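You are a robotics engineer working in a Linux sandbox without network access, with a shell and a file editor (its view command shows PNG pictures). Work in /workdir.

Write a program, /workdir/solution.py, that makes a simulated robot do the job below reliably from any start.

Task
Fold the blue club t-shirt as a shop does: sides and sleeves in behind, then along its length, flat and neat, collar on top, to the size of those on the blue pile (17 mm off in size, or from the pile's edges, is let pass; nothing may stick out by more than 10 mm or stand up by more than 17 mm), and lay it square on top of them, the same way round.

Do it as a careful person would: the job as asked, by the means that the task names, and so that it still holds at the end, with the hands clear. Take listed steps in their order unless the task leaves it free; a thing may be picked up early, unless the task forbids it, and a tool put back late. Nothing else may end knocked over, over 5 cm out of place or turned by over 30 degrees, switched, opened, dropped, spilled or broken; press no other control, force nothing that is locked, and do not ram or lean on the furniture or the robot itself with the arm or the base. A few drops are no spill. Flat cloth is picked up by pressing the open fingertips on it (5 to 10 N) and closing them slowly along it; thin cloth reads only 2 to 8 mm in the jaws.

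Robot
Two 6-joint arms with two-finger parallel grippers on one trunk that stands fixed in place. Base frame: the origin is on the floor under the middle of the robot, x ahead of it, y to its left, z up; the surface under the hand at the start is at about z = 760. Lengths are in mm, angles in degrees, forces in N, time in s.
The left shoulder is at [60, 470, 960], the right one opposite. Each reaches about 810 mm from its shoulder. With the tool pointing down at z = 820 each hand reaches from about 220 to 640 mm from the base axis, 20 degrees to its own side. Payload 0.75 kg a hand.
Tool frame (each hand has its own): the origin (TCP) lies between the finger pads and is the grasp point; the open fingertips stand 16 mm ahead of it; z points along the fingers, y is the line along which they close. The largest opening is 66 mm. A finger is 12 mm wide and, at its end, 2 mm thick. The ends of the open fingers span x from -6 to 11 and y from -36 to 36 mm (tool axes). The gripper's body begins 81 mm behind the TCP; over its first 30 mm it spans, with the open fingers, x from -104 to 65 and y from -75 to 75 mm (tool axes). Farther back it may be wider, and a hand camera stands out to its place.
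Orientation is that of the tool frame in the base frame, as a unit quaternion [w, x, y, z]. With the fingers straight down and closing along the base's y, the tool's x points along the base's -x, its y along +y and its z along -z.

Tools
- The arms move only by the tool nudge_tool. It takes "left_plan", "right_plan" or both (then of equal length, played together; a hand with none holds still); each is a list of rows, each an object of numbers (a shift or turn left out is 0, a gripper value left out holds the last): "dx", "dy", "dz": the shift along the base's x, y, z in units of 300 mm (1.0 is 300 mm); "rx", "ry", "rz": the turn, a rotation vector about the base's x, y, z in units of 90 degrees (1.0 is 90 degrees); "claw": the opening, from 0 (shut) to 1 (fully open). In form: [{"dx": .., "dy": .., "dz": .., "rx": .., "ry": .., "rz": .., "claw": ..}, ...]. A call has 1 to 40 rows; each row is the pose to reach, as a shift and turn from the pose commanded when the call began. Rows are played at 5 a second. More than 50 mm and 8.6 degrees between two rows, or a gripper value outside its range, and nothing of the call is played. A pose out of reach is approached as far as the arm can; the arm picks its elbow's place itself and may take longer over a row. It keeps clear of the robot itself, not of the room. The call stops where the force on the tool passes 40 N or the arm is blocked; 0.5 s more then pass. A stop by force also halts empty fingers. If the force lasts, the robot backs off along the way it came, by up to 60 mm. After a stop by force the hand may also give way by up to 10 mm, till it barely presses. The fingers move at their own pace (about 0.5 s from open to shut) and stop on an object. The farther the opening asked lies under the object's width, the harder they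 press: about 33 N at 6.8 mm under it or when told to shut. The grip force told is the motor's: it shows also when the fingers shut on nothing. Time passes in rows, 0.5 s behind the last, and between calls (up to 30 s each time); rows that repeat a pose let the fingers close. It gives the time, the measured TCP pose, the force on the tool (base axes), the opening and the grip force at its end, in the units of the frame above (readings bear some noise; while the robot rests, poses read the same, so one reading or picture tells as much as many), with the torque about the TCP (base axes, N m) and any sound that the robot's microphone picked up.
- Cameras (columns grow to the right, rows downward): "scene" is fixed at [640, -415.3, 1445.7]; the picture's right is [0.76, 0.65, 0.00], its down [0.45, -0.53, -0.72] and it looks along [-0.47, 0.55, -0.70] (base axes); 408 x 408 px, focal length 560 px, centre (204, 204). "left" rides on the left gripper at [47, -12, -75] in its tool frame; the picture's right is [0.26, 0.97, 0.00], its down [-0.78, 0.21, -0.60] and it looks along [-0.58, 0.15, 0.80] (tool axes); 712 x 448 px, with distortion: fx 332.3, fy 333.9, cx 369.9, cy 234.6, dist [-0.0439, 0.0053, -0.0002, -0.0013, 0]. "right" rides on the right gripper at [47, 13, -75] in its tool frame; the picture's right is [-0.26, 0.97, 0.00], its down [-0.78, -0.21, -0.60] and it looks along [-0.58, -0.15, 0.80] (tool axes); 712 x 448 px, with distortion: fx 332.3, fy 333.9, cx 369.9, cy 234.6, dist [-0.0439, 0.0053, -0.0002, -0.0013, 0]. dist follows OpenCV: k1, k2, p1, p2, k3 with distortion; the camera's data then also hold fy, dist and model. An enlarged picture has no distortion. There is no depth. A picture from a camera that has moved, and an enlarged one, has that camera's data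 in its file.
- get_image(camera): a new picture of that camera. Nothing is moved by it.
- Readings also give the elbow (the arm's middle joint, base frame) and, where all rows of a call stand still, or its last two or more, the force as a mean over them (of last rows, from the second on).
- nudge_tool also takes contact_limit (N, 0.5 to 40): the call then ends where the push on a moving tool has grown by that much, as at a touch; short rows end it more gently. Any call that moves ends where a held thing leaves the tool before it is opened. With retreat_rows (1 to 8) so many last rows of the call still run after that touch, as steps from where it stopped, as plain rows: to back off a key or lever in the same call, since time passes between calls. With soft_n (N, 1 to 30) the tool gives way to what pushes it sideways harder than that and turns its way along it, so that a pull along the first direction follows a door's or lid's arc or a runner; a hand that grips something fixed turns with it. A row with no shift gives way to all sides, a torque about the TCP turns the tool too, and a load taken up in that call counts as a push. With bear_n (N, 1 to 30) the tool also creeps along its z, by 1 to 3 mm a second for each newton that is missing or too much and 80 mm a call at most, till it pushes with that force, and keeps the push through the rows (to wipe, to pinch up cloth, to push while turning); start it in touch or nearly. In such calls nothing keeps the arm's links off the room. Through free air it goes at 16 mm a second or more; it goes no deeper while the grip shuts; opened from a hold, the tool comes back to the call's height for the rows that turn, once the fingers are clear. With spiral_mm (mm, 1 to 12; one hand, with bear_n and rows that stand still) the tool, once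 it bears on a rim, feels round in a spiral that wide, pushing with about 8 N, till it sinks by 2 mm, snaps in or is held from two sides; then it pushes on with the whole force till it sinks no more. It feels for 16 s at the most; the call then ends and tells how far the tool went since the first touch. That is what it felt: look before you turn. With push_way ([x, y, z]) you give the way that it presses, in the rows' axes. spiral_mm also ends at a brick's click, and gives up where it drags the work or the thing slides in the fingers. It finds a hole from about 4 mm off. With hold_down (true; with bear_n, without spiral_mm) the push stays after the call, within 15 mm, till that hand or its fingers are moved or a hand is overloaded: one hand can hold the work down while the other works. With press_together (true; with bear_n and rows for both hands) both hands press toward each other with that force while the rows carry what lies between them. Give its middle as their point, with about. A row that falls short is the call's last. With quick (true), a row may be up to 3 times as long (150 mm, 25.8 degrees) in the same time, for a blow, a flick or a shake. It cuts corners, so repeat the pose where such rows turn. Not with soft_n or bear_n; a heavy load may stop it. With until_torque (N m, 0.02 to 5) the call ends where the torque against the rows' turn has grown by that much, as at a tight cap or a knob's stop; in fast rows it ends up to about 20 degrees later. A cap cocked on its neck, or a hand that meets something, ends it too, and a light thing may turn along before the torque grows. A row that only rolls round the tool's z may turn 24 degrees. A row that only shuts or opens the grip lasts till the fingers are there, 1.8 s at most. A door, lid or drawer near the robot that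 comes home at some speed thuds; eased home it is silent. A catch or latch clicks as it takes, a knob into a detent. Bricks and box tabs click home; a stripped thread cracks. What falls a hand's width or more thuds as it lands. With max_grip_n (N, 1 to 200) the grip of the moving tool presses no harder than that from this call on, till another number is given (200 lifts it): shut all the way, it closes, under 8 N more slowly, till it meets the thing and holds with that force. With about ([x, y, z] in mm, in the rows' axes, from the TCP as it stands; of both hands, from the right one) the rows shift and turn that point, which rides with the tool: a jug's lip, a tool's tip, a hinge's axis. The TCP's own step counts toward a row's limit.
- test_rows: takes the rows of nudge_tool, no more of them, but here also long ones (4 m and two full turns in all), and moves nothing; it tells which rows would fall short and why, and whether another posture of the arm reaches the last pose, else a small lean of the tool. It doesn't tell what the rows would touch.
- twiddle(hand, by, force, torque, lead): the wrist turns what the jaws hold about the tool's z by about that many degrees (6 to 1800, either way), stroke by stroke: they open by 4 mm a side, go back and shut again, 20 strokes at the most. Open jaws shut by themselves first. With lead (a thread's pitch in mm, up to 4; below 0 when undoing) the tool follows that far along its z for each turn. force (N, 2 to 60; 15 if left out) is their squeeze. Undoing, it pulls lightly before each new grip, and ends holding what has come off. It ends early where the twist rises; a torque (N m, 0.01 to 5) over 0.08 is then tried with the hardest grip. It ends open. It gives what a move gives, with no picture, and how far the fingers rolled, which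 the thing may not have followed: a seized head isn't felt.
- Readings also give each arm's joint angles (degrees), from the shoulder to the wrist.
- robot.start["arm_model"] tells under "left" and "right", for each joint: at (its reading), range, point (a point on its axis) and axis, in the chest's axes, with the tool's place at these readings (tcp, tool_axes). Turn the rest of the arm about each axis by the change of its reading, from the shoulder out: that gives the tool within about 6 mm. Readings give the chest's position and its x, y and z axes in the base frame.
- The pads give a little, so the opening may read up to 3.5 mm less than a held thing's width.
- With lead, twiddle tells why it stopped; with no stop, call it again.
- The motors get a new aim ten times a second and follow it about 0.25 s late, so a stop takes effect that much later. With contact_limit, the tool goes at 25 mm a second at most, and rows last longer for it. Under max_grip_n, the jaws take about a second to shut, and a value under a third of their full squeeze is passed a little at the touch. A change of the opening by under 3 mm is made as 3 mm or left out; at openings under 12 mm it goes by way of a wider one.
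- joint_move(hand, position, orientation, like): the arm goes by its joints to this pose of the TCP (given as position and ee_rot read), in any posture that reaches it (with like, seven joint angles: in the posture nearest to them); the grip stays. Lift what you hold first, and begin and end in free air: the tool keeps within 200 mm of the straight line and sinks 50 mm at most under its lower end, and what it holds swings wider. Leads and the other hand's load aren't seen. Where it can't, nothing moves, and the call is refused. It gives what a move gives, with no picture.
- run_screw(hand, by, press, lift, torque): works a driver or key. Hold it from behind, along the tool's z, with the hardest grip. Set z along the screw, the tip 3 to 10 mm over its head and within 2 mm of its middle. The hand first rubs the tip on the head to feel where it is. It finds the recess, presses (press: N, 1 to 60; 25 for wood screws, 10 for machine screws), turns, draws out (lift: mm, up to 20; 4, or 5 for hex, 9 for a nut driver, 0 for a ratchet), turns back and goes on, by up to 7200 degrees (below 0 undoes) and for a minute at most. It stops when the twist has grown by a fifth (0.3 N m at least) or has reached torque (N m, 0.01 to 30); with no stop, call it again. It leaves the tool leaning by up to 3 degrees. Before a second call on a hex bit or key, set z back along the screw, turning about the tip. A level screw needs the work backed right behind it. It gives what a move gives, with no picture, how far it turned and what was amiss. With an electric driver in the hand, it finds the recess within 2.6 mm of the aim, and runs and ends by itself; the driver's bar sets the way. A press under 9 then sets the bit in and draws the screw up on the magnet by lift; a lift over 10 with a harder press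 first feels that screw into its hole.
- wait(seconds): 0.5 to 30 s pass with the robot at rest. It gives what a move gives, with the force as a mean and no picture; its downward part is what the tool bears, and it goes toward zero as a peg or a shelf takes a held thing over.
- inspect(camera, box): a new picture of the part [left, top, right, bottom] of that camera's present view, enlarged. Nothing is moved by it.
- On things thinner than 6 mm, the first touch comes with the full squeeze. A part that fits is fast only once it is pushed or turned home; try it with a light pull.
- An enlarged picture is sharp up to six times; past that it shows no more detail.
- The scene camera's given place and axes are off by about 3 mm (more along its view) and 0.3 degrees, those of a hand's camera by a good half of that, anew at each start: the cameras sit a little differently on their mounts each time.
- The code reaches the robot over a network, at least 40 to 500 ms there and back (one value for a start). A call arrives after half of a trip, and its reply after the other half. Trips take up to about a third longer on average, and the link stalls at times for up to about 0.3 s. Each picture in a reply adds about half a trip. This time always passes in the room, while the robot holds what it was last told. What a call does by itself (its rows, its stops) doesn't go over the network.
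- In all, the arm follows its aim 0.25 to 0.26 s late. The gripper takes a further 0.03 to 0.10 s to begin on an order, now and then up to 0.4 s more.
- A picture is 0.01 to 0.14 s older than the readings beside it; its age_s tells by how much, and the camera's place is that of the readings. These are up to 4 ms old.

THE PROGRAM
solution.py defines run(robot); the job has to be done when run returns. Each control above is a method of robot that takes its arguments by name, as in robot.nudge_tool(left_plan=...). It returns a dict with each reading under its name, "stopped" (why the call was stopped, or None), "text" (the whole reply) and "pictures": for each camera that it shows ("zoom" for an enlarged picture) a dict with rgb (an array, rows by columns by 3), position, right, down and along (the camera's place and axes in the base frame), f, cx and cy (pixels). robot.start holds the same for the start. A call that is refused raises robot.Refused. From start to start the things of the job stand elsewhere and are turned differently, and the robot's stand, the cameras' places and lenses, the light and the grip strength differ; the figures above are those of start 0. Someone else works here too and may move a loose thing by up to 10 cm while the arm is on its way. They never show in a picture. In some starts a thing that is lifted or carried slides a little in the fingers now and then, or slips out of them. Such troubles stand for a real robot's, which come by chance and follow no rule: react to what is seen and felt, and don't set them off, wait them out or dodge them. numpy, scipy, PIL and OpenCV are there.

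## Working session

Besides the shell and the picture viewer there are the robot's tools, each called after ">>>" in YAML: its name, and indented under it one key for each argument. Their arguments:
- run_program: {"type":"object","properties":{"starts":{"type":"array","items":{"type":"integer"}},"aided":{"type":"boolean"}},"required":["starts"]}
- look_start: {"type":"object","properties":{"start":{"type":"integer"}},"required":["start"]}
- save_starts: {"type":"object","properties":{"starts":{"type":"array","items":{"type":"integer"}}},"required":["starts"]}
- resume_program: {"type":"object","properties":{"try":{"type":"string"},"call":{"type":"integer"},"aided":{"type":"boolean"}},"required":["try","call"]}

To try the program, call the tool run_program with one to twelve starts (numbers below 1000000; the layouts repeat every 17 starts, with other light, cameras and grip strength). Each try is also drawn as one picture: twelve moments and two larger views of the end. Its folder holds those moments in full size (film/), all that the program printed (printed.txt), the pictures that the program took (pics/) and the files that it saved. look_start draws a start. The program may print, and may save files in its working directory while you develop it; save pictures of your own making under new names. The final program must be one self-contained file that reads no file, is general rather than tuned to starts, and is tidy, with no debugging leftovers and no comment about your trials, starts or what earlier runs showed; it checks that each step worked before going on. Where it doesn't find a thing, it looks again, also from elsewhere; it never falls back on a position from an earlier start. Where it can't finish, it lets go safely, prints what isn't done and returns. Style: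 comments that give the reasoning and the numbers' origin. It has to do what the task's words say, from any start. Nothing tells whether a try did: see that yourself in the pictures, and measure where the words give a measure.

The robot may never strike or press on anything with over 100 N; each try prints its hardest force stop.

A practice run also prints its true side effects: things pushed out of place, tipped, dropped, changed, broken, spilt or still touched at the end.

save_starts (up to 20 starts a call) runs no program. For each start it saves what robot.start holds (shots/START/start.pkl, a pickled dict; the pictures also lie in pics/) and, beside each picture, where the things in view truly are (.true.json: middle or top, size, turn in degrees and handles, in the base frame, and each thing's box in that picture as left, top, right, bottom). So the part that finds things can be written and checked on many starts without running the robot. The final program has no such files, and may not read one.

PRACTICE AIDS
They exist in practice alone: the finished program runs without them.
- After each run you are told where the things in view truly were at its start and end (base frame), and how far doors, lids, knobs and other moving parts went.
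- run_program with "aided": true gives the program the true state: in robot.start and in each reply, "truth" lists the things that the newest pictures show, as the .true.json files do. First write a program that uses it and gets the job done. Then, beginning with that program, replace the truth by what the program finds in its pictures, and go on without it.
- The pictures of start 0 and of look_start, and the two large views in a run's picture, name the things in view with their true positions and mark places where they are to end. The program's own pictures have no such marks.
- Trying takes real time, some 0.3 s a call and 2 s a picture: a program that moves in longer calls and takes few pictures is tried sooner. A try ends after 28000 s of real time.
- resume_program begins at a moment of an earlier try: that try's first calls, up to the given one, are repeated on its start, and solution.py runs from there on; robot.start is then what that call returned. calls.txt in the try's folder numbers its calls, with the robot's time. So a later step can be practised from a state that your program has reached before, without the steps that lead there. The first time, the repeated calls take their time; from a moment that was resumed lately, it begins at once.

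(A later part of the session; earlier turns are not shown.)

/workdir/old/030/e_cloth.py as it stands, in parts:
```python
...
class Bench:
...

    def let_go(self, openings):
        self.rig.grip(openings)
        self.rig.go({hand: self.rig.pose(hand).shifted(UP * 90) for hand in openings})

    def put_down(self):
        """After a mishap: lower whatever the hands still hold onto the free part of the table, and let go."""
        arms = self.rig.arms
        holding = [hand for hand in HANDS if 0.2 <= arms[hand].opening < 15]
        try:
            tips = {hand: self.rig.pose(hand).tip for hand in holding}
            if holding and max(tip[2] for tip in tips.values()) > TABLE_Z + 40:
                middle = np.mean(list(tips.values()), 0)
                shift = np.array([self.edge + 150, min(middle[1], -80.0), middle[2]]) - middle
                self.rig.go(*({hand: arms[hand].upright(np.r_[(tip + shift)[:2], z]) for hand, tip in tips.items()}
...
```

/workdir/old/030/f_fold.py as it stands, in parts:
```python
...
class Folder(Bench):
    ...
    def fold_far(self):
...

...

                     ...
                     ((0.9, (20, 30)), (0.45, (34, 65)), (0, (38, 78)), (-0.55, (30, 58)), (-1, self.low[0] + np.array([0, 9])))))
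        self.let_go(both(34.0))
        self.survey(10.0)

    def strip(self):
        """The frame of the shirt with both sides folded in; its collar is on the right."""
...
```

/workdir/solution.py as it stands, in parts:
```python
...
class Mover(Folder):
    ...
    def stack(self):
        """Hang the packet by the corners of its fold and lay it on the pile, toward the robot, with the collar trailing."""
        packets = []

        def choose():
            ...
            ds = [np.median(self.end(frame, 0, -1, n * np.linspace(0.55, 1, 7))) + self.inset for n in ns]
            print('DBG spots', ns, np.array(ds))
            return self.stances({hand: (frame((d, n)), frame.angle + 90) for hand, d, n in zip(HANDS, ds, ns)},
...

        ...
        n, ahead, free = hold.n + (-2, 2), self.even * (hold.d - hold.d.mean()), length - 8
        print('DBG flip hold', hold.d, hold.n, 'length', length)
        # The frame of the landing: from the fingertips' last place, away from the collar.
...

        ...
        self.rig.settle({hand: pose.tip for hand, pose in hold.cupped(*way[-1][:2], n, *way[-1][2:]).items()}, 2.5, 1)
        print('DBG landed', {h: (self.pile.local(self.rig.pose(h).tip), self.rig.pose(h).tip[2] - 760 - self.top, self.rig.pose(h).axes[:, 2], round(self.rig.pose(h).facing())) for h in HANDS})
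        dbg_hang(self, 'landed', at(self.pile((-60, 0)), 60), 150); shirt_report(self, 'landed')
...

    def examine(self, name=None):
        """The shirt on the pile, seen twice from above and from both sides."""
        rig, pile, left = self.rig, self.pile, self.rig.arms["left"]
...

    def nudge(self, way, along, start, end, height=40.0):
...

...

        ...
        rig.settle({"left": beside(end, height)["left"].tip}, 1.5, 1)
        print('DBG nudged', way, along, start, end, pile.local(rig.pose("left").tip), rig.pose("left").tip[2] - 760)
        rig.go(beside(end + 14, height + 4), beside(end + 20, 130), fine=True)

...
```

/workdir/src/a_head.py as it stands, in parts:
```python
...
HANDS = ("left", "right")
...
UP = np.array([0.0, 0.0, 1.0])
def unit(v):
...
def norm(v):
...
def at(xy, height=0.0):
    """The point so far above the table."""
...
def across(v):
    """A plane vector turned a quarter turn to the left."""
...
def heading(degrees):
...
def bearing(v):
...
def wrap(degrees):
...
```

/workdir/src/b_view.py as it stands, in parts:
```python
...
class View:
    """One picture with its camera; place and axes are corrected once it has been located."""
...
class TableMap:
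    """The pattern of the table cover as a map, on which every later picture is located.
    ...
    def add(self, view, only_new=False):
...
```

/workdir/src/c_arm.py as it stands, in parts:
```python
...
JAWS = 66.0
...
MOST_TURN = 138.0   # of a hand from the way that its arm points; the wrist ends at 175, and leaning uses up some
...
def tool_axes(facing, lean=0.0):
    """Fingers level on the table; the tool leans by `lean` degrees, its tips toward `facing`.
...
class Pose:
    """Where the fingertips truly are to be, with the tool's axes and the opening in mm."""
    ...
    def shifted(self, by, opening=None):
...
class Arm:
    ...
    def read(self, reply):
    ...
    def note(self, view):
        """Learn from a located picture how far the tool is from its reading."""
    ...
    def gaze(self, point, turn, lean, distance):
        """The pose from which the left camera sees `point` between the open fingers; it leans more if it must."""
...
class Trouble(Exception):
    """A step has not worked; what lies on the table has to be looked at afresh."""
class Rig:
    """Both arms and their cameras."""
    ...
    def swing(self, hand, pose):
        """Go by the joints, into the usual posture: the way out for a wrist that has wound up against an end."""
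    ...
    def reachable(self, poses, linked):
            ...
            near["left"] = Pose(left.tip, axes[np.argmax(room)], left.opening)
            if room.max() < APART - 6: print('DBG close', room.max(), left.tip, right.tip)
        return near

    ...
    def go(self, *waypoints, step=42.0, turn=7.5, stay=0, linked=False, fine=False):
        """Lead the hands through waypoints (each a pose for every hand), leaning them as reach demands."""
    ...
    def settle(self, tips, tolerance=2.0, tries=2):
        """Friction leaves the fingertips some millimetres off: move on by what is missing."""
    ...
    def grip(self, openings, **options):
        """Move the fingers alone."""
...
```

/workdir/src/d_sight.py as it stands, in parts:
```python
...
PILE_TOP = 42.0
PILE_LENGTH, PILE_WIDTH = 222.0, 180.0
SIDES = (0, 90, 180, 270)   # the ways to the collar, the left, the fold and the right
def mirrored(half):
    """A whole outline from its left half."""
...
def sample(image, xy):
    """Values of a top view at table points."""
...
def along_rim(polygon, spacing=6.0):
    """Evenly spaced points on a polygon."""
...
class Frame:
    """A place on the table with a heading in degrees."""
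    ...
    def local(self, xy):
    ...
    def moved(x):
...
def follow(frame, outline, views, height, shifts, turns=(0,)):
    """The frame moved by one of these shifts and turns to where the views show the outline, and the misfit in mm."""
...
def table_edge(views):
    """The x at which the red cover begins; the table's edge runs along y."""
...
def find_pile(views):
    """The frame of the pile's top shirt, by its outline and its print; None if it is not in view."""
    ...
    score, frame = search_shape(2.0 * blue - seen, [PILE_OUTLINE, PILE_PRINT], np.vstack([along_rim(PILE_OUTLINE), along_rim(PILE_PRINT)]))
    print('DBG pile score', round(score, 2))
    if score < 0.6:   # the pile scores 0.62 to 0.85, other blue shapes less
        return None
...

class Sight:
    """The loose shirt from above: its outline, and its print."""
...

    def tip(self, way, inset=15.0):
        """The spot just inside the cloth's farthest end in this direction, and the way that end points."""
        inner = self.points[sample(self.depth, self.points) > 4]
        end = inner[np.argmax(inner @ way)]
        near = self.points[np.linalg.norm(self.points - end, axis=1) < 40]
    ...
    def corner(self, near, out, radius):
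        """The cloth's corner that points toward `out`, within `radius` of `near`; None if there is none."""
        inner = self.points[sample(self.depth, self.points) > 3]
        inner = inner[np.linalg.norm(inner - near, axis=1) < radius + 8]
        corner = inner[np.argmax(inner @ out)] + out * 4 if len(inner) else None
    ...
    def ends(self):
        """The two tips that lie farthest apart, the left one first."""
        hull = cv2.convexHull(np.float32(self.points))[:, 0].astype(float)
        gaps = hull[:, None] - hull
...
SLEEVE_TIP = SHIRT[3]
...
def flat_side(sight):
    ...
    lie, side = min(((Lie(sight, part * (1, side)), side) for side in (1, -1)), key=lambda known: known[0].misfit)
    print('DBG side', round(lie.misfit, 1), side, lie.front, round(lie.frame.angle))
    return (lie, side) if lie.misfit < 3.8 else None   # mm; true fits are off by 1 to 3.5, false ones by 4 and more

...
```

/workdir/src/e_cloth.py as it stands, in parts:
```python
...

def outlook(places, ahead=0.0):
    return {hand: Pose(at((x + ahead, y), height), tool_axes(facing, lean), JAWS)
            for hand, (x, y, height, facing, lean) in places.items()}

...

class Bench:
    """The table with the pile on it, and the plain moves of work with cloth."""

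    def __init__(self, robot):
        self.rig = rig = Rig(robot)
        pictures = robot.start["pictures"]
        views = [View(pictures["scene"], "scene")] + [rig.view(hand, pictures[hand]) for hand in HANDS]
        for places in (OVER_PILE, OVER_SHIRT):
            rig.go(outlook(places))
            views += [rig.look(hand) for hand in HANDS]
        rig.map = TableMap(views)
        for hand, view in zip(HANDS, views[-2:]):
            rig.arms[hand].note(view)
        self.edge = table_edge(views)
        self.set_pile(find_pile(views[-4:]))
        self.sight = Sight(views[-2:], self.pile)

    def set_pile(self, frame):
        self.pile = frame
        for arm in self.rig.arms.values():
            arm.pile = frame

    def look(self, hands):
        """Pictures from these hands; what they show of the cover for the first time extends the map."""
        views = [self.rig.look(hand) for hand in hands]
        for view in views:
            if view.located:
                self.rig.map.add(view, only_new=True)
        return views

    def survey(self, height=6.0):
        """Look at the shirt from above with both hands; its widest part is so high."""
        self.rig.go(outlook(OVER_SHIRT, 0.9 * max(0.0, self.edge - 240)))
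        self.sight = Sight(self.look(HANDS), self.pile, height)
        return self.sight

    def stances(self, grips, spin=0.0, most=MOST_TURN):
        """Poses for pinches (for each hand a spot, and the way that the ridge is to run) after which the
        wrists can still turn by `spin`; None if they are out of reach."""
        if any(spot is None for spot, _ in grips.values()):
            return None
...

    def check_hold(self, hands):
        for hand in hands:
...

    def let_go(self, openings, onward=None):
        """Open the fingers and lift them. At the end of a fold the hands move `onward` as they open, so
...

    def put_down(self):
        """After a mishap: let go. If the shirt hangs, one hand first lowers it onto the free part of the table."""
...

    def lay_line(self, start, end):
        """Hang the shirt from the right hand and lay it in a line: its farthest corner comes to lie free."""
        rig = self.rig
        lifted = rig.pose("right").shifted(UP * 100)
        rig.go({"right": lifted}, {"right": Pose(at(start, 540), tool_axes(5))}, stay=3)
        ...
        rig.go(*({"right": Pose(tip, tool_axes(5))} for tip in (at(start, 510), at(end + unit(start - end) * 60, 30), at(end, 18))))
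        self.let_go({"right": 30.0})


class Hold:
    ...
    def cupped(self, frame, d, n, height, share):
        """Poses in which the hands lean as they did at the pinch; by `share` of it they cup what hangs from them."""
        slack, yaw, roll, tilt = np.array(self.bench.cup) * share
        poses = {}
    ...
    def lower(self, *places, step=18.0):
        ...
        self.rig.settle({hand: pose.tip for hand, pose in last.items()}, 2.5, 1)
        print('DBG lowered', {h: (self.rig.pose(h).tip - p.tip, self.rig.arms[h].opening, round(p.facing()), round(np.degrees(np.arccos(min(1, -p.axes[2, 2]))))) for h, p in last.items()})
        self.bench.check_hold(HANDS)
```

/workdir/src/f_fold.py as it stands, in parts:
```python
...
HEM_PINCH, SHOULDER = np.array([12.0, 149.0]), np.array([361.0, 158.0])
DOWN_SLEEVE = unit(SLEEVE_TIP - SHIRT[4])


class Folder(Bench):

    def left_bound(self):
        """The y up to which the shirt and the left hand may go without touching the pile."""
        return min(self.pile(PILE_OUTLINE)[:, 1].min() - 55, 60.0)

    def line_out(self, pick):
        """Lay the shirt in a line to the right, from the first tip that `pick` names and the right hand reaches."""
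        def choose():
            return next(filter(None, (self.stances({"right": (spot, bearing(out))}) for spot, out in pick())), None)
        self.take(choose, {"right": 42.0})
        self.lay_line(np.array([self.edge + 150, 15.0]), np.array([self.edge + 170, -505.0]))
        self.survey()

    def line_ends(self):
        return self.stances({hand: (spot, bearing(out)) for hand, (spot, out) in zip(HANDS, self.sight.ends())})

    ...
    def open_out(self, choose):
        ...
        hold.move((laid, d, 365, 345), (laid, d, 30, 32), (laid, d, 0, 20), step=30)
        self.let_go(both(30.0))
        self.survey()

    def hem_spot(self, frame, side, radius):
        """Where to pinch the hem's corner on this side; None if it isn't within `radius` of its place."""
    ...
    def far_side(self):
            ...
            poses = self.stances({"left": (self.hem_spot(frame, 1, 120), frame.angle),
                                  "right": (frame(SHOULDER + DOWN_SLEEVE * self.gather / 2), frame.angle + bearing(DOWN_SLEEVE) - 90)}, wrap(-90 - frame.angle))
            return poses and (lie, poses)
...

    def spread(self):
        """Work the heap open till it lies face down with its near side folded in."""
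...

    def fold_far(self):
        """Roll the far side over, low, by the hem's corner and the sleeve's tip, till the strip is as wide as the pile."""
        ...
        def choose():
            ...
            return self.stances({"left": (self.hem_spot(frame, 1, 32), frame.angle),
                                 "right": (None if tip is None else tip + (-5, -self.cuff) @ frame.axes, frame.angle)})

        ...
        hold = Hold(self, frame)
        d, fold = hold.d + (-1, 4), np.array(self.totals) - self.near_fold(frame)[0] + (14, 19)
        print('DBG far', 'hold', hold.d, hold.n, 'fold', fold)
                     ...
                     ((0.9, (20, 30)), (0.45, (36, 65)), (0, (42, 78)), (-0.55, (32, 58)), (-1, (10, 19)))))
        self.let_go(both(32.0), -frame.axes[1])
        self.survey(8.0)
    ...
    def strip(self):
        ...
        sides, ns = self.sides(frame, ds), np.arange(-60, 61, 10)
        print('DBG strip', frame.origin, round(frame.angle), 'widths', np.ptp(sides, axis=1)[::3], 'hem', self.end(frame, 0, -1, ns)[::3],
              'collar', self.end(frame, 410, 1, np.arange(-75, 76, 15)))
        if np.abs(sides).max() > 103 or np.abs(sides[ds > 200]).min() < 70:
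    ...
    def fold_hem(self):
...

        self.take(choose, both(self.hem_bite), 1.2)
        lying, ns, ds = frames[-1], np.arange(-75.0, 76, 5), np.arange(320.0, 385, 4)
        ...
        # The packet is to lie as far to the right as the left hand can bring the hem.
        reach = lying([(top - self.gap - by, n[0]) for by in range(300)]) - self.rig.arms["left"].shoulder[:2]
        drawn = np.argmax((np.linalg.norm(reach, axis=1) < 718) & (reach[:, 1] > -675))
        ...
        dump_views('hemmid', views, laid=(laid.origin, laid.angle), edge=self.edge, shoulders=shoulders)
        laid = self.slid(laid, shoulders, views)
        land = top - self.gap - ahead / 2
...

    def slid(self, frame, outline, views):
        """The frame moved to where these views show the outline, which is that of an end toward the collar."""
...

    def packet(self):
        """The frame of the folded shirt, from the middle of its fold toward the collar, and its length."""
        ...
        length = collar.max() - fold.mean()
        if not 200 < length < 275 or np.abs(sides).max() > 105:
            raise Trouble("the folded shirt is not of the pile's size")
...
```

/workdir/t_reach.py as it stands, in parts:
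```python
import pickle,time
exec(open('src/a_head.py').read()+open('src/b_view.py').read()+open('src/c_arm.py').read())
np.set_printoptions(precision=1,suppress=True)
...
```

```bash
cd /workdir && python3 - <<'E'
import re
def sub(path, old, new, count=1):
    s=open(path).read(); assert old in s, (path, old); open(path,'w').write(s.replace(old,new,count))
# ---- c_arm
sub('src/c_arm.py',"print('DBG close', room.max(), left.tip, right.tip)","print('DBG close', room.max(), left.tip, right.tip)  #D")
# ---- d_sight
sub('src/d_sight.py',"    print('DBG pile score', round(score, 2))\n","    print('DBG pile score', round(score, 2))  #D\n")
sub('src/d_sight.py',"round(lie.frame.angle))\n    return (lie","round(lie.frame.angle))  #D\n    return (lie")
sub('src/d_sight.py',"""        inner = self.points[sample(self.depth, self.points) > 4]
        end =""","""        inner = self.inner(4)
        end =""")
sub('src/d_sight.py',"""    def tip(self, way, inset=15.0):""","""    def inner(self, depth):
        if self.depth.max() < 15:
            raise Trouble("the shirt is not in view")
        return self.points[sample(self.depth, self.points) > depth]

    def tip(self, way, inset=15.0):""")
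sub('src/d_sight.py',"""        inner = self.points[sample(self.depth, self.points) > 3]
""","""        inner = self.inner(3)
""")
sub('src/d_sight.py',"cv2.convexHull(np.float32(self.points))[:, 0].astype(float)","cv2.convexHull(np.float32(self.inner(0)))[:, 0].astype(float)")
# ---- e_cloth
s=open('src/e_cloth.py').read()
a=s.index("class Bench:"); b=s.index("    def check_hold")
s=s[:a]+'''class Bench:
    """The table with the pile on it, and the plain moves of work with cloth."""

    def __init__(self, robot):
        self.rig = Rig(robot)
        self.edge = self.pile = self.sight = None
        self.loaded = False   # whether the shirt has been let go on the pile

    def look_round(self):
        """Map the table, and find its edge, the pile and the shirt."""
        rig, pictures = self.rig, self.rig.robot.start["pictures"]
        views = [View(pictures["scene"], "scene")] + [rig.view(hand, pictures[hand]) for hand in HANDS]
        for places in (OVER_PILE, OVER_SHIRT):
            rig.go(outlook(places))
            views += [rig.look(hand) for hand in HANDS]
        rig.map = TableMap(views)
        for hand, view in zip(HANDS, views[-2:]):
            rig.arms[hand].note(view)
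        self.edge = table_edge(views)
        self.set_pile(find_pile(views[-4:]))
        if self.pile is None:
            self.see_pile()
        self.survey()

    def set_pile(self, frame):
        self.pile = frame
        for arm in self.rig.arms.values():
            arm.pile = frame

    def look(self, hands):
        """Pictures from these hands; what they show of the cover for the first time extends the map."""
        views = [self.rig.look(hand) for hand in hands]
        for view in views:
            if view.located:
                self.rig.map.add(view, only_new=True)
        return views

    def see_pile(self):
        """Find the pile afresh from above: where it was last seen, or before the left arm; then to either side."""
        last, left = self.pile, self.rig.arms["left"]
        middle = np.array([self.edge + 230, 300.0]) if last is None else last.origin
        for aside in (0, 110, -110):
            views = []
            for turn in (40, -40):
                self.rig.go({"left": left.gaze(at(middle + (0, aside), PILE_TOP), turn, -15, 420)})
                views += self.look(["left"])
            dump_views('pile%d' % _LOG['calls'], views, pile=last and (last.origin, last.angle))  #D
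            frame = find_loaded_pile(views, last) if self.loaded else find_pile(views)
            print('DBG pile', frame and pose_of(frame), pile_truth())  #D
            if frame is not None and (last is None or abs(wrap(frame.angle - last.angle)) < 45):
                return self.set_pile(frame)
        raise Trouble("the pile is not in view")

    def survey(self, height=6.0):
        """Look from above at the shirt, whose widest part is so high; if little of it shows, from elsewhere too."""
        views = []
        for poses in (outlook(OVER_SHIRT, 0.9 * max(0.0, self.edge - 240)), outlook(OVER_PILE)):
            self.rig.go(poses)
            views += self.look(HANDS)
            self.sight = Sight(views, self.pile, height)
            if self.sight.area > LEAST_AREA:
                break

    def stances(self, grips, spin=0.0, most=MOST_TURN, height=0.0):
        """Poses for pinches (for each hand a spot, and the way that the ridge is to run) after which the
        wrists can still turn by `spin`; None if they are out of reach."""
        if any(spot is None for spot, _ in grips.values()):
            return None
        turns = (-MOST_TURN - min(spin, 0), most - max(spin, 0))
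        return self.rig.stances({hand: (at(spot, height), ridge, turns) for hand, (spot, ridge) in grips.items()})

    def take(self, choose, openings, least=0.3, height=1.5):
        """Pinch the cloth at the poses that `choose` picks from the sight; a miss is followed by a fresh look."""
        for miss in range(3):
            poses = choose()
            if poses is None:
                raise Trouble("the cloth is out of reach")
            if self.pinch(poses, openings, height - 2 * miss):
                if all(least < self.rig.arms[hand].opening < 22 for hand in poses):
                    return
                self.let_go(openings)
            self.survey(self.sight.height)
        raise Trouble("the fingers got no hold of the cloth")

    def pinch(self, poses, openings, height):
        """Shut the fingers on the table at these poses, unless a look from close by shows the shirt moved."""
        rig = self.rig
        rig.go({**outlook(OVER_PILE), **{hand: pose.shifted(UP * 75, JAWS) for hand, pose in poses.items()}})
        if not all([self.sight.agrees(rig.look(hand), self.pile, pose.tip) for hand, pose in poses.items()]):
            print('DBG moved')  #D
            return False
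        rig.go({hand: pose.shifted(UP * (height + 26), openings[hand]) for hand, pose in poses.items()})
        for above in (20.0, 0.0):
            rig.settle({hand: pose.tip + UP * (height + above) for hand, pose in poses.items()}, tries=1)
        rig.grip(dict.fromkeys(poses, 0.0))
        print('DBG pinch', {h: (rig.pose(h).tip - p.tip, rig.arms[h].opening, round(p.facing()), round(np.degrees(np.arccos(min(1, -p.axes[2, 2]))))) for h, p in poses.items()})  #D
        return True

'''+s[b:]
a=s.index("    def let_go("); b=s.index("    def put_down")
s=s[:a]+'''    def let_go(self, openings):
        self.rig.grip(openings)
        self.rig.go({hand: self.rig.pose(hand).shifted(UP * 90) for hand in openings})

    def park(self):
        """Take the hands up and clear of the work."""
        try:
            self.rig.go(outlook(OVER_PILE))
        except Trouble:
            for hand, pose in outlook(OVER_PILE).items():
                self.rig.swing(hand, pose)

'''+s[b:]
s=s.replace('''    def lay_line(self, start, end):
        """Hang the shirt from the right hand and lay it in a line: its farthest corner comes to lie free."""
        rig = self.rig
''','''    def lay_line(self):
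        """Hang the shirt from the right hand and lay it in a line to the right: its farthest corner comes to lie free."""
        rig, start, end = self.rig, np.array([self.edge + 150, 15.0]), np.array([self.edge + 170, -505.0])
''').replace('''        self.let_go({"right": 30.0})
''','''        self.let_go({"right": 30.0})
        self.survey()
''')
s=s.replace("np.array(self.bench.cup) * share","np.array([20, 15, 25, 20]) * share")
s=s.replace("for h, p in last.items()})\n","for h, p in last.items()})  #D\n")
s=s.replace('''

def outlook(''','''LEAST_AREA = 18000.0   # mm2; even folded, the shirt covers more than twice that


def outlook(''',1)
open('src/e_cloth.py','w').write(s)
sub('src/d_sight.py','''class Sight:''','''def find_loaded_pile(views, last):
    """The frame of the pile with the shirt on it, near its last one; None if it is not there."""
    outline = along_rim(mirrored([(-112, 80), (-104, 92), (85, 94), (106, 60)]), 8)
    frame, misfit = follow(last, outline, views, PILE_TOP + 8, np.mgrid[-90:91:3, -90:91:3].reshape(2, -1).T, range(-21, 22, 3))
    print('DBG loaded misfit', round(misfit, 1))  #D
    return frame if misfit < 6 else None


class Sight:''')
# ---- f_fold
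s=open('src/f_fold.py').read()
s=re.sub(r"(?m)^( +(?:print\('DBG|dbg_hang|dump_views).*\))$",r"\1  #D",s)
s=s.replace("""self.end(frame, 0, -1, ns)[::3],
              'collar', self.end(frame, 410, 1, np.arange(-75, 76, 15)))""","""self.end(frame, 0, -1, ns)[::3], 'collar', self.end(frame, 410, 1, np.arange(-75, 76, 15)))  #D""")
s=s.replace('''        self.lay_line(np.array([self.edge + 150, 15.0]), np.array([self.edge + 170, -505.0]))
        self.survey()
''','''        self.lay_line()
        snapshot(self, 'line', state=False)  #D
''')
s=s.replace('''        self.let_go(both(30.0))
        self.survey()
''','''        self.let_go(both(30.0))
        self.survey()
        snapshot(self, 'open')  #D
''')
s=s.replace('''        self.survey()
        return fold
''','''        self.survey()
        snapshot(self, 'turn')  #D
        return fold
''')
s=s.replace("self.gather","SHOULDER_BITE").replace("-self.cuff","-8").replace("np.array(self.totals)","np.array([166, 177])").replace("self.hem_bite","34.0").replace("self.gap","HEM_GAP")
s=s.replace("self.let_go(both(32.0), -frame.axes[1])","self.let_go(both(32.0))").replace("self.let_go(both(34.0), laid.axes[0])","self.let_go(both(34.0))")
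s=s.replace("DOWN_SLEEVE = unit(SLEEVE_TIP - SHIRT[4])\n","DOWN_SLEEVE = unit(SLEEVE_TIP - SHIRT[4])\nSHOULDER_BITE = 60.0\nHEM_GAP = 28.0\n")
a=s.index("    def spread(self):"); b=s.index("    def fold_far")
s=s[:a]+'''    def take_off(self):
        """Lift the shirt off the pile and lay it on the table again."""
        spots = iter(self.pile([(40, -40), (-30, -40), (0, 20)]))

        def choose():
            spot = next(spots)
            return self.stances({"right": (spot, bearing(spot - self.rig.arms["right"].shoulder[:2]))}, height=PILE_TOP)

        self.take(choose, {"right": 42.0}, height=4.0)
        self.lay_line()
        self.loaded = False
        snapshot(self, 'off', state=False)  #D
        self.see_pile()
        self.survey()

    def open_up(self):
        """From any heap: lay it in a line, in another from that line's free end, and then flat by both ends."""
        if self.sight.area < LEAST_AREA:
            self.take_off()
        if self.sleeve_tips():
            self.line_out(lambda: self.sleeve_tips() + self.right_tips())
        else:
            self.line_out(self.loose_tips if self.lines else self.right_tips)
            self.line_out(lambda: self.sight.ends())
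        self.open_out(self.line_ends)

    def fold_near(self):
        """Work the shirt on, by what lies flat of it, till it lies face down with its near side folded in."""
        for _ in range(7):
            if self.late():
                break
            if self.far_side():
                if self.turn_over() and self.half_folded():
                    return
            elif self.diagonal():
                self.open_out(self.diagonal)
            else:
                self.open_up()
        raise Trouble("the shirt has not come to lie flat")

'''+s[b:]
s=s.replace("        self.lay_line()\n        snapshot(self, 'line'","        self.lay_line()\n        self.lines += 1\n        snapshot(self, 'line'")
s=s.replace('''class Folder(Bench):

''','''class Folder(Bench):
    """Spreads the shirt and folds it on the table."""

    lines = 0   # how often it has been laid in a line

    def late(self):
        return self.rig.clock > LAST_ROUND

''')
s=s.replace("HEM_GAP = 28.0\n","HEM_GAP = 28.0\nLAST_ROUND = 3000.0\n")
a=s.index("    def slid("); b=s.index("    def packet(")
s=s[:a]+s[b:]
s=s.replace("laid = self.slid(laid, shoulders, views)","laid, _ = follow(laid, shoulders, views, 5.0, np.mgrid[-45:46:1.5, -45:46:3].reshape(2, -1).T)")
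s=s.replace('''        self.let_go(both(32.0))
        self.survey(8.0)
''','''        self.let_go(both(32.0))
        self.survey(8.0)
        snapshot(self, 'strip')  #D
''').replace('''        self.let_go(both(34.0))
        self.survey(8.0)
''','''        self.let_go(both(34.0))
        self.survey(8.0)
        snapshot(self, 'packet')  #D
''')
s=s.replace("if not 200 < length < 275 or","if not 210 < length < 245 or")
open('src/f_fold.py','w').write(s)
E
grep -n "DBG\|#D" src/f_fold.py | cut -c1-80 | head -30
cat > src/g_pile.py <<'E'

# ---------------------------------------------------------------- the pile

SHARPEST = 0.24   # degrees a millimetre: two fingertips steer the pile round a radius of 240 mm


def pushed(poses, face, length, turn):
    """Where piles (rows of x, y, angle) get by an arc; `face` is the push's way from the collar's, in degrees."""
    way = np.radians(poses[..., 2] + face + turn / 2)
    return poses + np.stack(np.broadcast_arrays(length * np.cos(way), length * np.sin(way), turn), -1)


def points_of(poses, points):
    """Points of the pile for each of many poses: an array of poses by points by x and y."""
    cos, sin = (f(np.radians(poses[:, 2:])) for f in (np.cos, np.sin))
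    d, n = np.asarray(points, float).T
    return np.stack([poses[:, :1] + d * cos - n * sin, poses[:, 1:2] + d * sin + n * cos], -1)


def pose_of(frame):
    return np.r_[frame.origin, wrap(frame.angle)]


class Mover(Folder):
    """Slides the pile to where both hands reach it, and back."""

    home = None   # the pile's x, y and angle before the first push

    def push(self, face, length, turn):
        """Push the pile along an arc with both open fingertips, low on one of its sides."""
        rig, start = self.rig, pose_of(self.pile)
        half = (PILE_WIDTH if face % 180 else PILE_LENGTH) / 2 + 8

        def place(share, gap):
            pile = pushed(start, face, length * share, turn * share)
            return pile[:2] - heading(pile[2] + face) * (half + gap), pile[2] + face

        # Pushing toward its own shoulder the hand goes backward, as the wrist can't roll that far.
        turns = [wrap(way - bearing(spot - rig.arms["left"].shoulder[:2])) for spot, way in (place(share, 0) for share in (0, 0.5, 1))]
        backward = np.abs(turns).max() > 125
        # The tips must meet the lower shirt, or the upper one slides on it. Pushing outward, the soft arm sags.
        lowest = max(3.0, 5 + 5 * heading(turns[1])[0])

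        def behind(share, gap, height):
            spot, way = place(share, gap)
            return {"left": Pose(at(spot, height), tool_axes(way + 180 * backward, -20 if backward else 20), JAWS)}

        def low():
            """The height for the hand's present tilt, after a look at the cover."""
            located = rig.look("left").located
            print('DBG low', located, rig.pose("left").tip, round(lowest, 1), round(33 * rig.pose("left").axes[2, 1], 1))  #D
            return lowest + JAWS / 2 * abs(rig.pose("left").axes[2, 1])

        done = 0.0
        self.set_pile(None)   # it is no obstacle now
        with suppress(Trouble):   # if the push is stopped, the next look at the pile tells how far it has got
            rig.go(behind(0, 35, 120), behind(0, 35, 55))
            low()
            rig.go(behind(0, 35, 24), step=12)
            height = low()
            rig.settle({"left": behind(0, 28, height + 1)["left"].tip}, 2, 1)
            for part in np.array_split(np.linspace(0, 1, 2 + int(length / 20)), 1 + int(length / 80)):
                rig.go(*(behind(share, 0, height) for share in part), step=8, fine=True)
                height, done = low(), part[-1]
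        end = pushed(start, face, length * done, turn * done)
        print('DBG pushed', face, length, turn, end, 'done', done)  #D
        self.set_pile(Frame(end[:2], end[2]))
        back = np.r_[-heading(end[2] + face), 0.0]
        rig.go(*({"left": rig.pose("left").shifted(back * away + UP * up)} for away, up in ((22, 8), (35, 120))))
        self.see_pile()

    def next_push(self, miss, right_bound, faces):
        """The first of the one or two pushes that leave the least `miss` (mm, for rows of poses). The pile is
        kept on the table, left of `right_bound`, and no farther out than it stood, where other things lie."""
        box = mirrored([(-111, 92), (111, 92)])
        farthest = points_of(self.home[None], box)[..., 0].max() + 10

        def trespass(poses):
            x, y = points_of(poses, box).T
            return 5 * np.max([self.edge + 8 - x.min(0), x.max(0) - farthest, right_bound - y.min(0), 0 * x[0]], 0)

        legs = np.array([(face, length, length * SHARPEST * steer) for face in faces
                         for length in np.arange(0, 310, 10.0) for steer in np.linspace(-1, 1, 9 if length else 1)])
        effort = 0.02 * legs[:, 1] + 0.05 * np.abs(legs[:, 2]) + 4 * (legs[:, 1] > 0)
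        first = pushed(pose_of(self.pile), *legs.T)
        costs = np.where(legs[:, 1] > 0, effort + trespass(first), np.inf)
        for i in np.flatnonzero(legs[:, 1] > 0):
            ends = pushed(first[i], *legs.T)
            costs[i] += np.min(effort + miss(ends) + trespass(ends))
        return legs[np.argmin(costs)]

    def fetch_pile(self):
        """Bring the pile within the right hand's reach, about square to the robot and clear of the shirt."""
        shoulder, shirt = self.rig.arms["right"].shoulder[:2], self.sight.points[:, 1].max()

        def miss(poses, slack=0.0):
            far = 0.8 * (np.linalg.norm(points_of(poses, [(112, -80)])[:, 0] - shoulder, axis=1) - 740)
            near = 255 - points_of(poses, mirrored([(-140, 78)]))[..., 0].min(1)
            askew = 2 * (np.abs(wrap(poses[:, 2] - 3)) - 5)
            return np.maximum(np.array([far, near, askew]) - slack, 0).sum(0)

        self.see_pile()
        if self.home is None:
            self.home = pose_of(self.pile)
        for pushes in range(6):
            if miss(pose_of(self.pile)[None], 26.0)[0] <= 0:
                return
            if pushes < 5:
                self.push(*self.next_push(miss, shirt + 30, SIDES))
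        raise Trouble("the pile could not be brought within reach")

    def bring_home(self):
        """Slide the pile back to where it stood; it is not pushed at its collar, where the shirt would ruck up."""
        def miss(poses):
            return np.linalg.norm(poses[:, :2] - self.home[:2], axis=1) + 1.2 * np.abs(wrap(poses[:, 2] - self.home[2]))

        for pushes in range(7):
            if self.home is None or miss(pose_of(self.pile)[None])[0] <= 26 + 2 * pushes:
                return
            if pushes < 6:
                self.push(*self.next_push(miss, -100.0, (0, 90, 270)))
        raise Trouble("the pile could not be slid back")
E
cat > src/h_stack.py <<'E'

# ---------------------------------------------------------------- onto the pile

# The pile's shirts reach so far from their middle toward the collar, the left, the fold and the right (mm).
PILE_REACH = np.array([114.0, 94.0, 114.0, 94.0])
SHIRT_THICKNESS = PILE_TOP / 2


class Stacker(Mover):
    """Lays the folded shirt on the pile, and checks it there."""

    def stack(self):
        """Hang the packet by the corners of its fold and lay it on the pile, toward the robot, with the collar trailing."""
        packets = []

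        def choose():
            frame, length = self.packet()
            packets.append((frame, length))
            ns = self.sides(frame, (25, 35, 45)).mean(0) + (18, -18)
            ds = [np.median(self.end(frame, 0, -1, n * np.linspace(0.55, 1, 7))) + 17 for n in ns]
            print('DBG spots', ns, np.array(ds))  #D
            return self.stances({hand: (frame((d, n)), frame.angle + 90) for hand, d, n in zip(HANDS, ds, ns)},
                                wrap(self.pile.angle + 180 - frame.angle) + 35, 90)

        def carry(*places, **options):
            self.rig.go(*(hold.cupped(frame, d, n, height, cup) for frame, d, height, cup in places), linked=True, **options)
            self.check_hold(HANDS)

        self.packet()
        self.fetch_pile()
        self.survey(8.0)
        snapshot(self, 'ready')  #D
        self.take(choose, both(46.0), 1.0, 1.0)
        lying, length = packets[-1]
        hold = Hold(self, lying)
        # The pinch that lies farther in has less cloth below it: that hand stays lower, and nearer the collar.
        n, ahead, free = hold.n + (-2, 2), hold.d - hold.d.mean(), length - 8
        print('DBG flip hold', hold.d, hold.n, 'length', length)  #D
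        # The frame of the landing: from the fingertips' last place, away from the collar.
        laid = Frame(self.pile((26 - length / 2, 0)), self.pile.angle + 180)
        middle = Frame((lying((0.3 * free, 0)) + laid((-free, 0))) / 2, lying.angle + wrap(laid.angle - lying.angle) / 2)
        high = PILE_TOP + free + 20 - ahead
        carry((lying, hold.d, 45, 0), (lying, 0.17 * free + 0.7 * ahead, 0.6 * free - 0.7 * ahead, 0), (lying, 0.28 * free, 0.9 * free - ahead, 0),
              (lying, 0.3 * free, high, 0), (middle, 0, high, 1), (laid, 5 - free, high - 4, 1), step=22, stay=2)
        dbg_hang(self, 'hang')  #D
        way = [(laid, (free + 10) * (on - 1) - ahead * on, PILE_TOP + (free - ahead) * up + 14, cup)
               for on, up, cup in ((0.15, 0.89, 1), (0.38, 0.72, 1), (0.62, 0.48, 1), (0.85, 0.2, 0.5), (1.0, 0.0, 0))]
        carry(*way, step=18)
        self.rig.settle({hand: pose.tip for hand, pose in hold.cupped(*way[-1][:2], n, *way[-1][2:]).items()}, 2.5, 1)
        print('DBG landed', {h: (self.pile.local(self.rig.pose(h).tip), self.rig.pose(h).tip[2] - 802, self.rig.pose(h).axes[:, 2], round(self.rig.pose(h).facing())) for h in HANDS})  #D
        dbg_hang(self, 'landed', at(self.pile((-60, 0)), 60), 150)  #D
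        self.loaded = True
        self.rig.grip(both(16.0))
        self.rig.go(*({hand: self.rig.pose(hand).shifted(np.r_[laid.axes[0] * out, up], 30.0) for hand in HANDS}
                      for out, up in ((6, 16), (14, 32), (20, 90))), step=14, fine=True)

    def examine(self):
        """The shirt on the pile, seen twice from above and from both sides."""
        rig, pile, left = self.rig, self.pile, self.rig.arms["left"]
        park, views = outlook(OVER_PILE)["right"], []
        for turn in (-125, 0):
            rig.go({"left": left.gaze(at(pile.origin, PILE_TOP + 25), turn, -26, 400), "right": park})
            views += self.look(["left"])
        low = at((self.edge + 130, min(pile.origin[1] - 300, -60)), 40)
        low = Pose(low, tool_axes(bearing(pile.origin - low[:2]), 38), JAWS)
        rig.go({"left": Pose(at(pile((0, 270)), 230), tool_axes(pile.angle - 100, 15), JAWS), "right": low.shifted(UP * 150, JAWS)})
        views += self.look(HANDS)
        rig.go({"right": low})
        views += self.look(["right"])
        rig.go({"right": low.shifted(UP * 150, JAWS)}, {"right": park})
        exam_report(self, views)  #D
        return Stacked(views, pile)

    def nudge(self, way, along, start, end):
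        """Push the shirt on the pile in by one edge, from `start` to `end`; `way` points out of that edge."""
        rig, pile, out = self.rig, self.pile, heading(way)
        straight = bearing(pile(out * end) - rig.arms["left"].shoulder[:2])
        facing = straight + wrap(2 * (pile.angle + way - straight)) / 2

        def beside(far, above=0.0):
            return {"left": Pose(at(pile(out * (far + 7) + across(out) * along), PILE_TOP + 4 + above), tool_axes(facing), 56.0)}

        end -= 9   # the cloth gives by that much before it slides
        rig.go(beside(start + 18, 85))
        rig.look("left")
        rig.go(beside(start + 16))
        rig.settle({"left": beside(start + 10)["left"].tip}, 1.5, 1)
        rig.go(beside(end), step=8, fine=True)
        rig.settle({"left": beside(end)["left"].tip}, 1.5, 1)
        print('DBG nudged', way, along, start, end, pile.local(rig.pose("left").tip), rig.pose("left").tip[2] - 760)  #D
        rig.go(beside(end + 14, 4), beside(start + 10, 85), fine=True)

    def square_up(self):
        """Check the shirt on the pile against the task's measures, and push it straight where that will do."""
        for nudges in range(4):
            seen = self.examine()
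            over = seen.reach - PILE_REACH
            # The pictures are good to some millimetres, which are kept in hand till time gets short.
            slack = 4.0 if self.rig.clock > LAST_ROUND * 0.6 else 0.0
            if seen.askew is None or abs(seen.askew) > 25:
                raise Trouble("the shirt's print does not lie as the pile's does")
            if seen.height > SHIRT_THICKNESS + 18 + slack:
                raise Trouble("the shirt stands up by %.0f mm" % (seen.height - SHIRT_THICKNESS))
            if over.max() <= 8 + slack and over.min() >= -11 - slack and (over[:2] + over[2:]).max() <= 16 + slack and \
                    (over[:2] + over[2:]).min() >= -12 - slack and seen.tags.max() <= 10 + slack and abs(seen.askew) <= 7 + slack:
                return
            # How far each side is from where it would be with the shirt in the pile's middle. The collar can't be pushed.
            off = (over - np.roll(over, 2)) / 2 * (0, 1, 1, 1)
            side = np.argmax(np.maximum(off, over - 5) * (0, 1, 1, 1))
            if nudges == 3 or max(off[side], over[side] - 5) < 3:
                break
            way = SIDES[side]
            self.nudge(way, np.clip(seen.farthest(way), -55, 55) * (way != 180), seen.reach[side], seen.reach[side] - max(off[side], over[side] - 5))
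        raise Trouble("the shirt does not lie square on the pile")

    def recover(self):
        """After a mishap: let go, take the hands away, and see where things are."""
        self.put_down()
        self.park()
        if not self.loaded:
            with suppress(Trouble):
                self.see_pile()
        self.survey()
        snapshot(self, 'trouble', state=False)  #D

    def work(self):
        """Do the steps in turn. Each begins by checking that the shirt lies as it needs it, so a step that has
        failed is tried once more; after that the shirt is spread again."""
        steps = (self.open_up, self.fold_near, self.fold_far, self.fold_hem, self.stack, self.square_up)
        step, failures = 0, []
        while step < len(steps):
            try:
                if failures[-1:] == [step] or step < 2 and failures: self.recover()
                steps[step]()
                step += 1
            except Trouble as trouble:
                pass
E
```

```text
34:        snapshot(self, 'line', state=False)  #D
43:        print('DBG T', round(lie.misfit, 1), round(lie.frame.angle))  #D
61:        snapshot(self, 'open')  #D
97:        print('DBG side hold', hold.d, hold.n, d)  #D
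105:            dbg_hang(self, 'over', at(laid((200, 0)), 30), 240)  #D
110:        snapshot(self, 'turn')  #D
124:        print('DBG half', round(lie.misfit, 1), lie.front, lie.frame.origin,
155:        snapshot(self, 'off', state=False)  #D
202:        print('DBG far', 'hold', hold.d, hold.n, 'fold', fold)  #D
208:        snapshot(self, 'strip')  #D
230:        print('DBG strip', frame.origin, round(frame.angle), 'widths', np.pt
256:        print('DBG hem', 'hold', hold.d, hold.n, 'laid', laid.origin, laid.a
260:        dump_views('hemmid', views, laid=(laid.origin, laid.angle), edge=sel
266:        snapshot(self, 'packet')  #D
276:        print('DBG packet', frame.origin, round(frame.angle), 'width', np.pt
```

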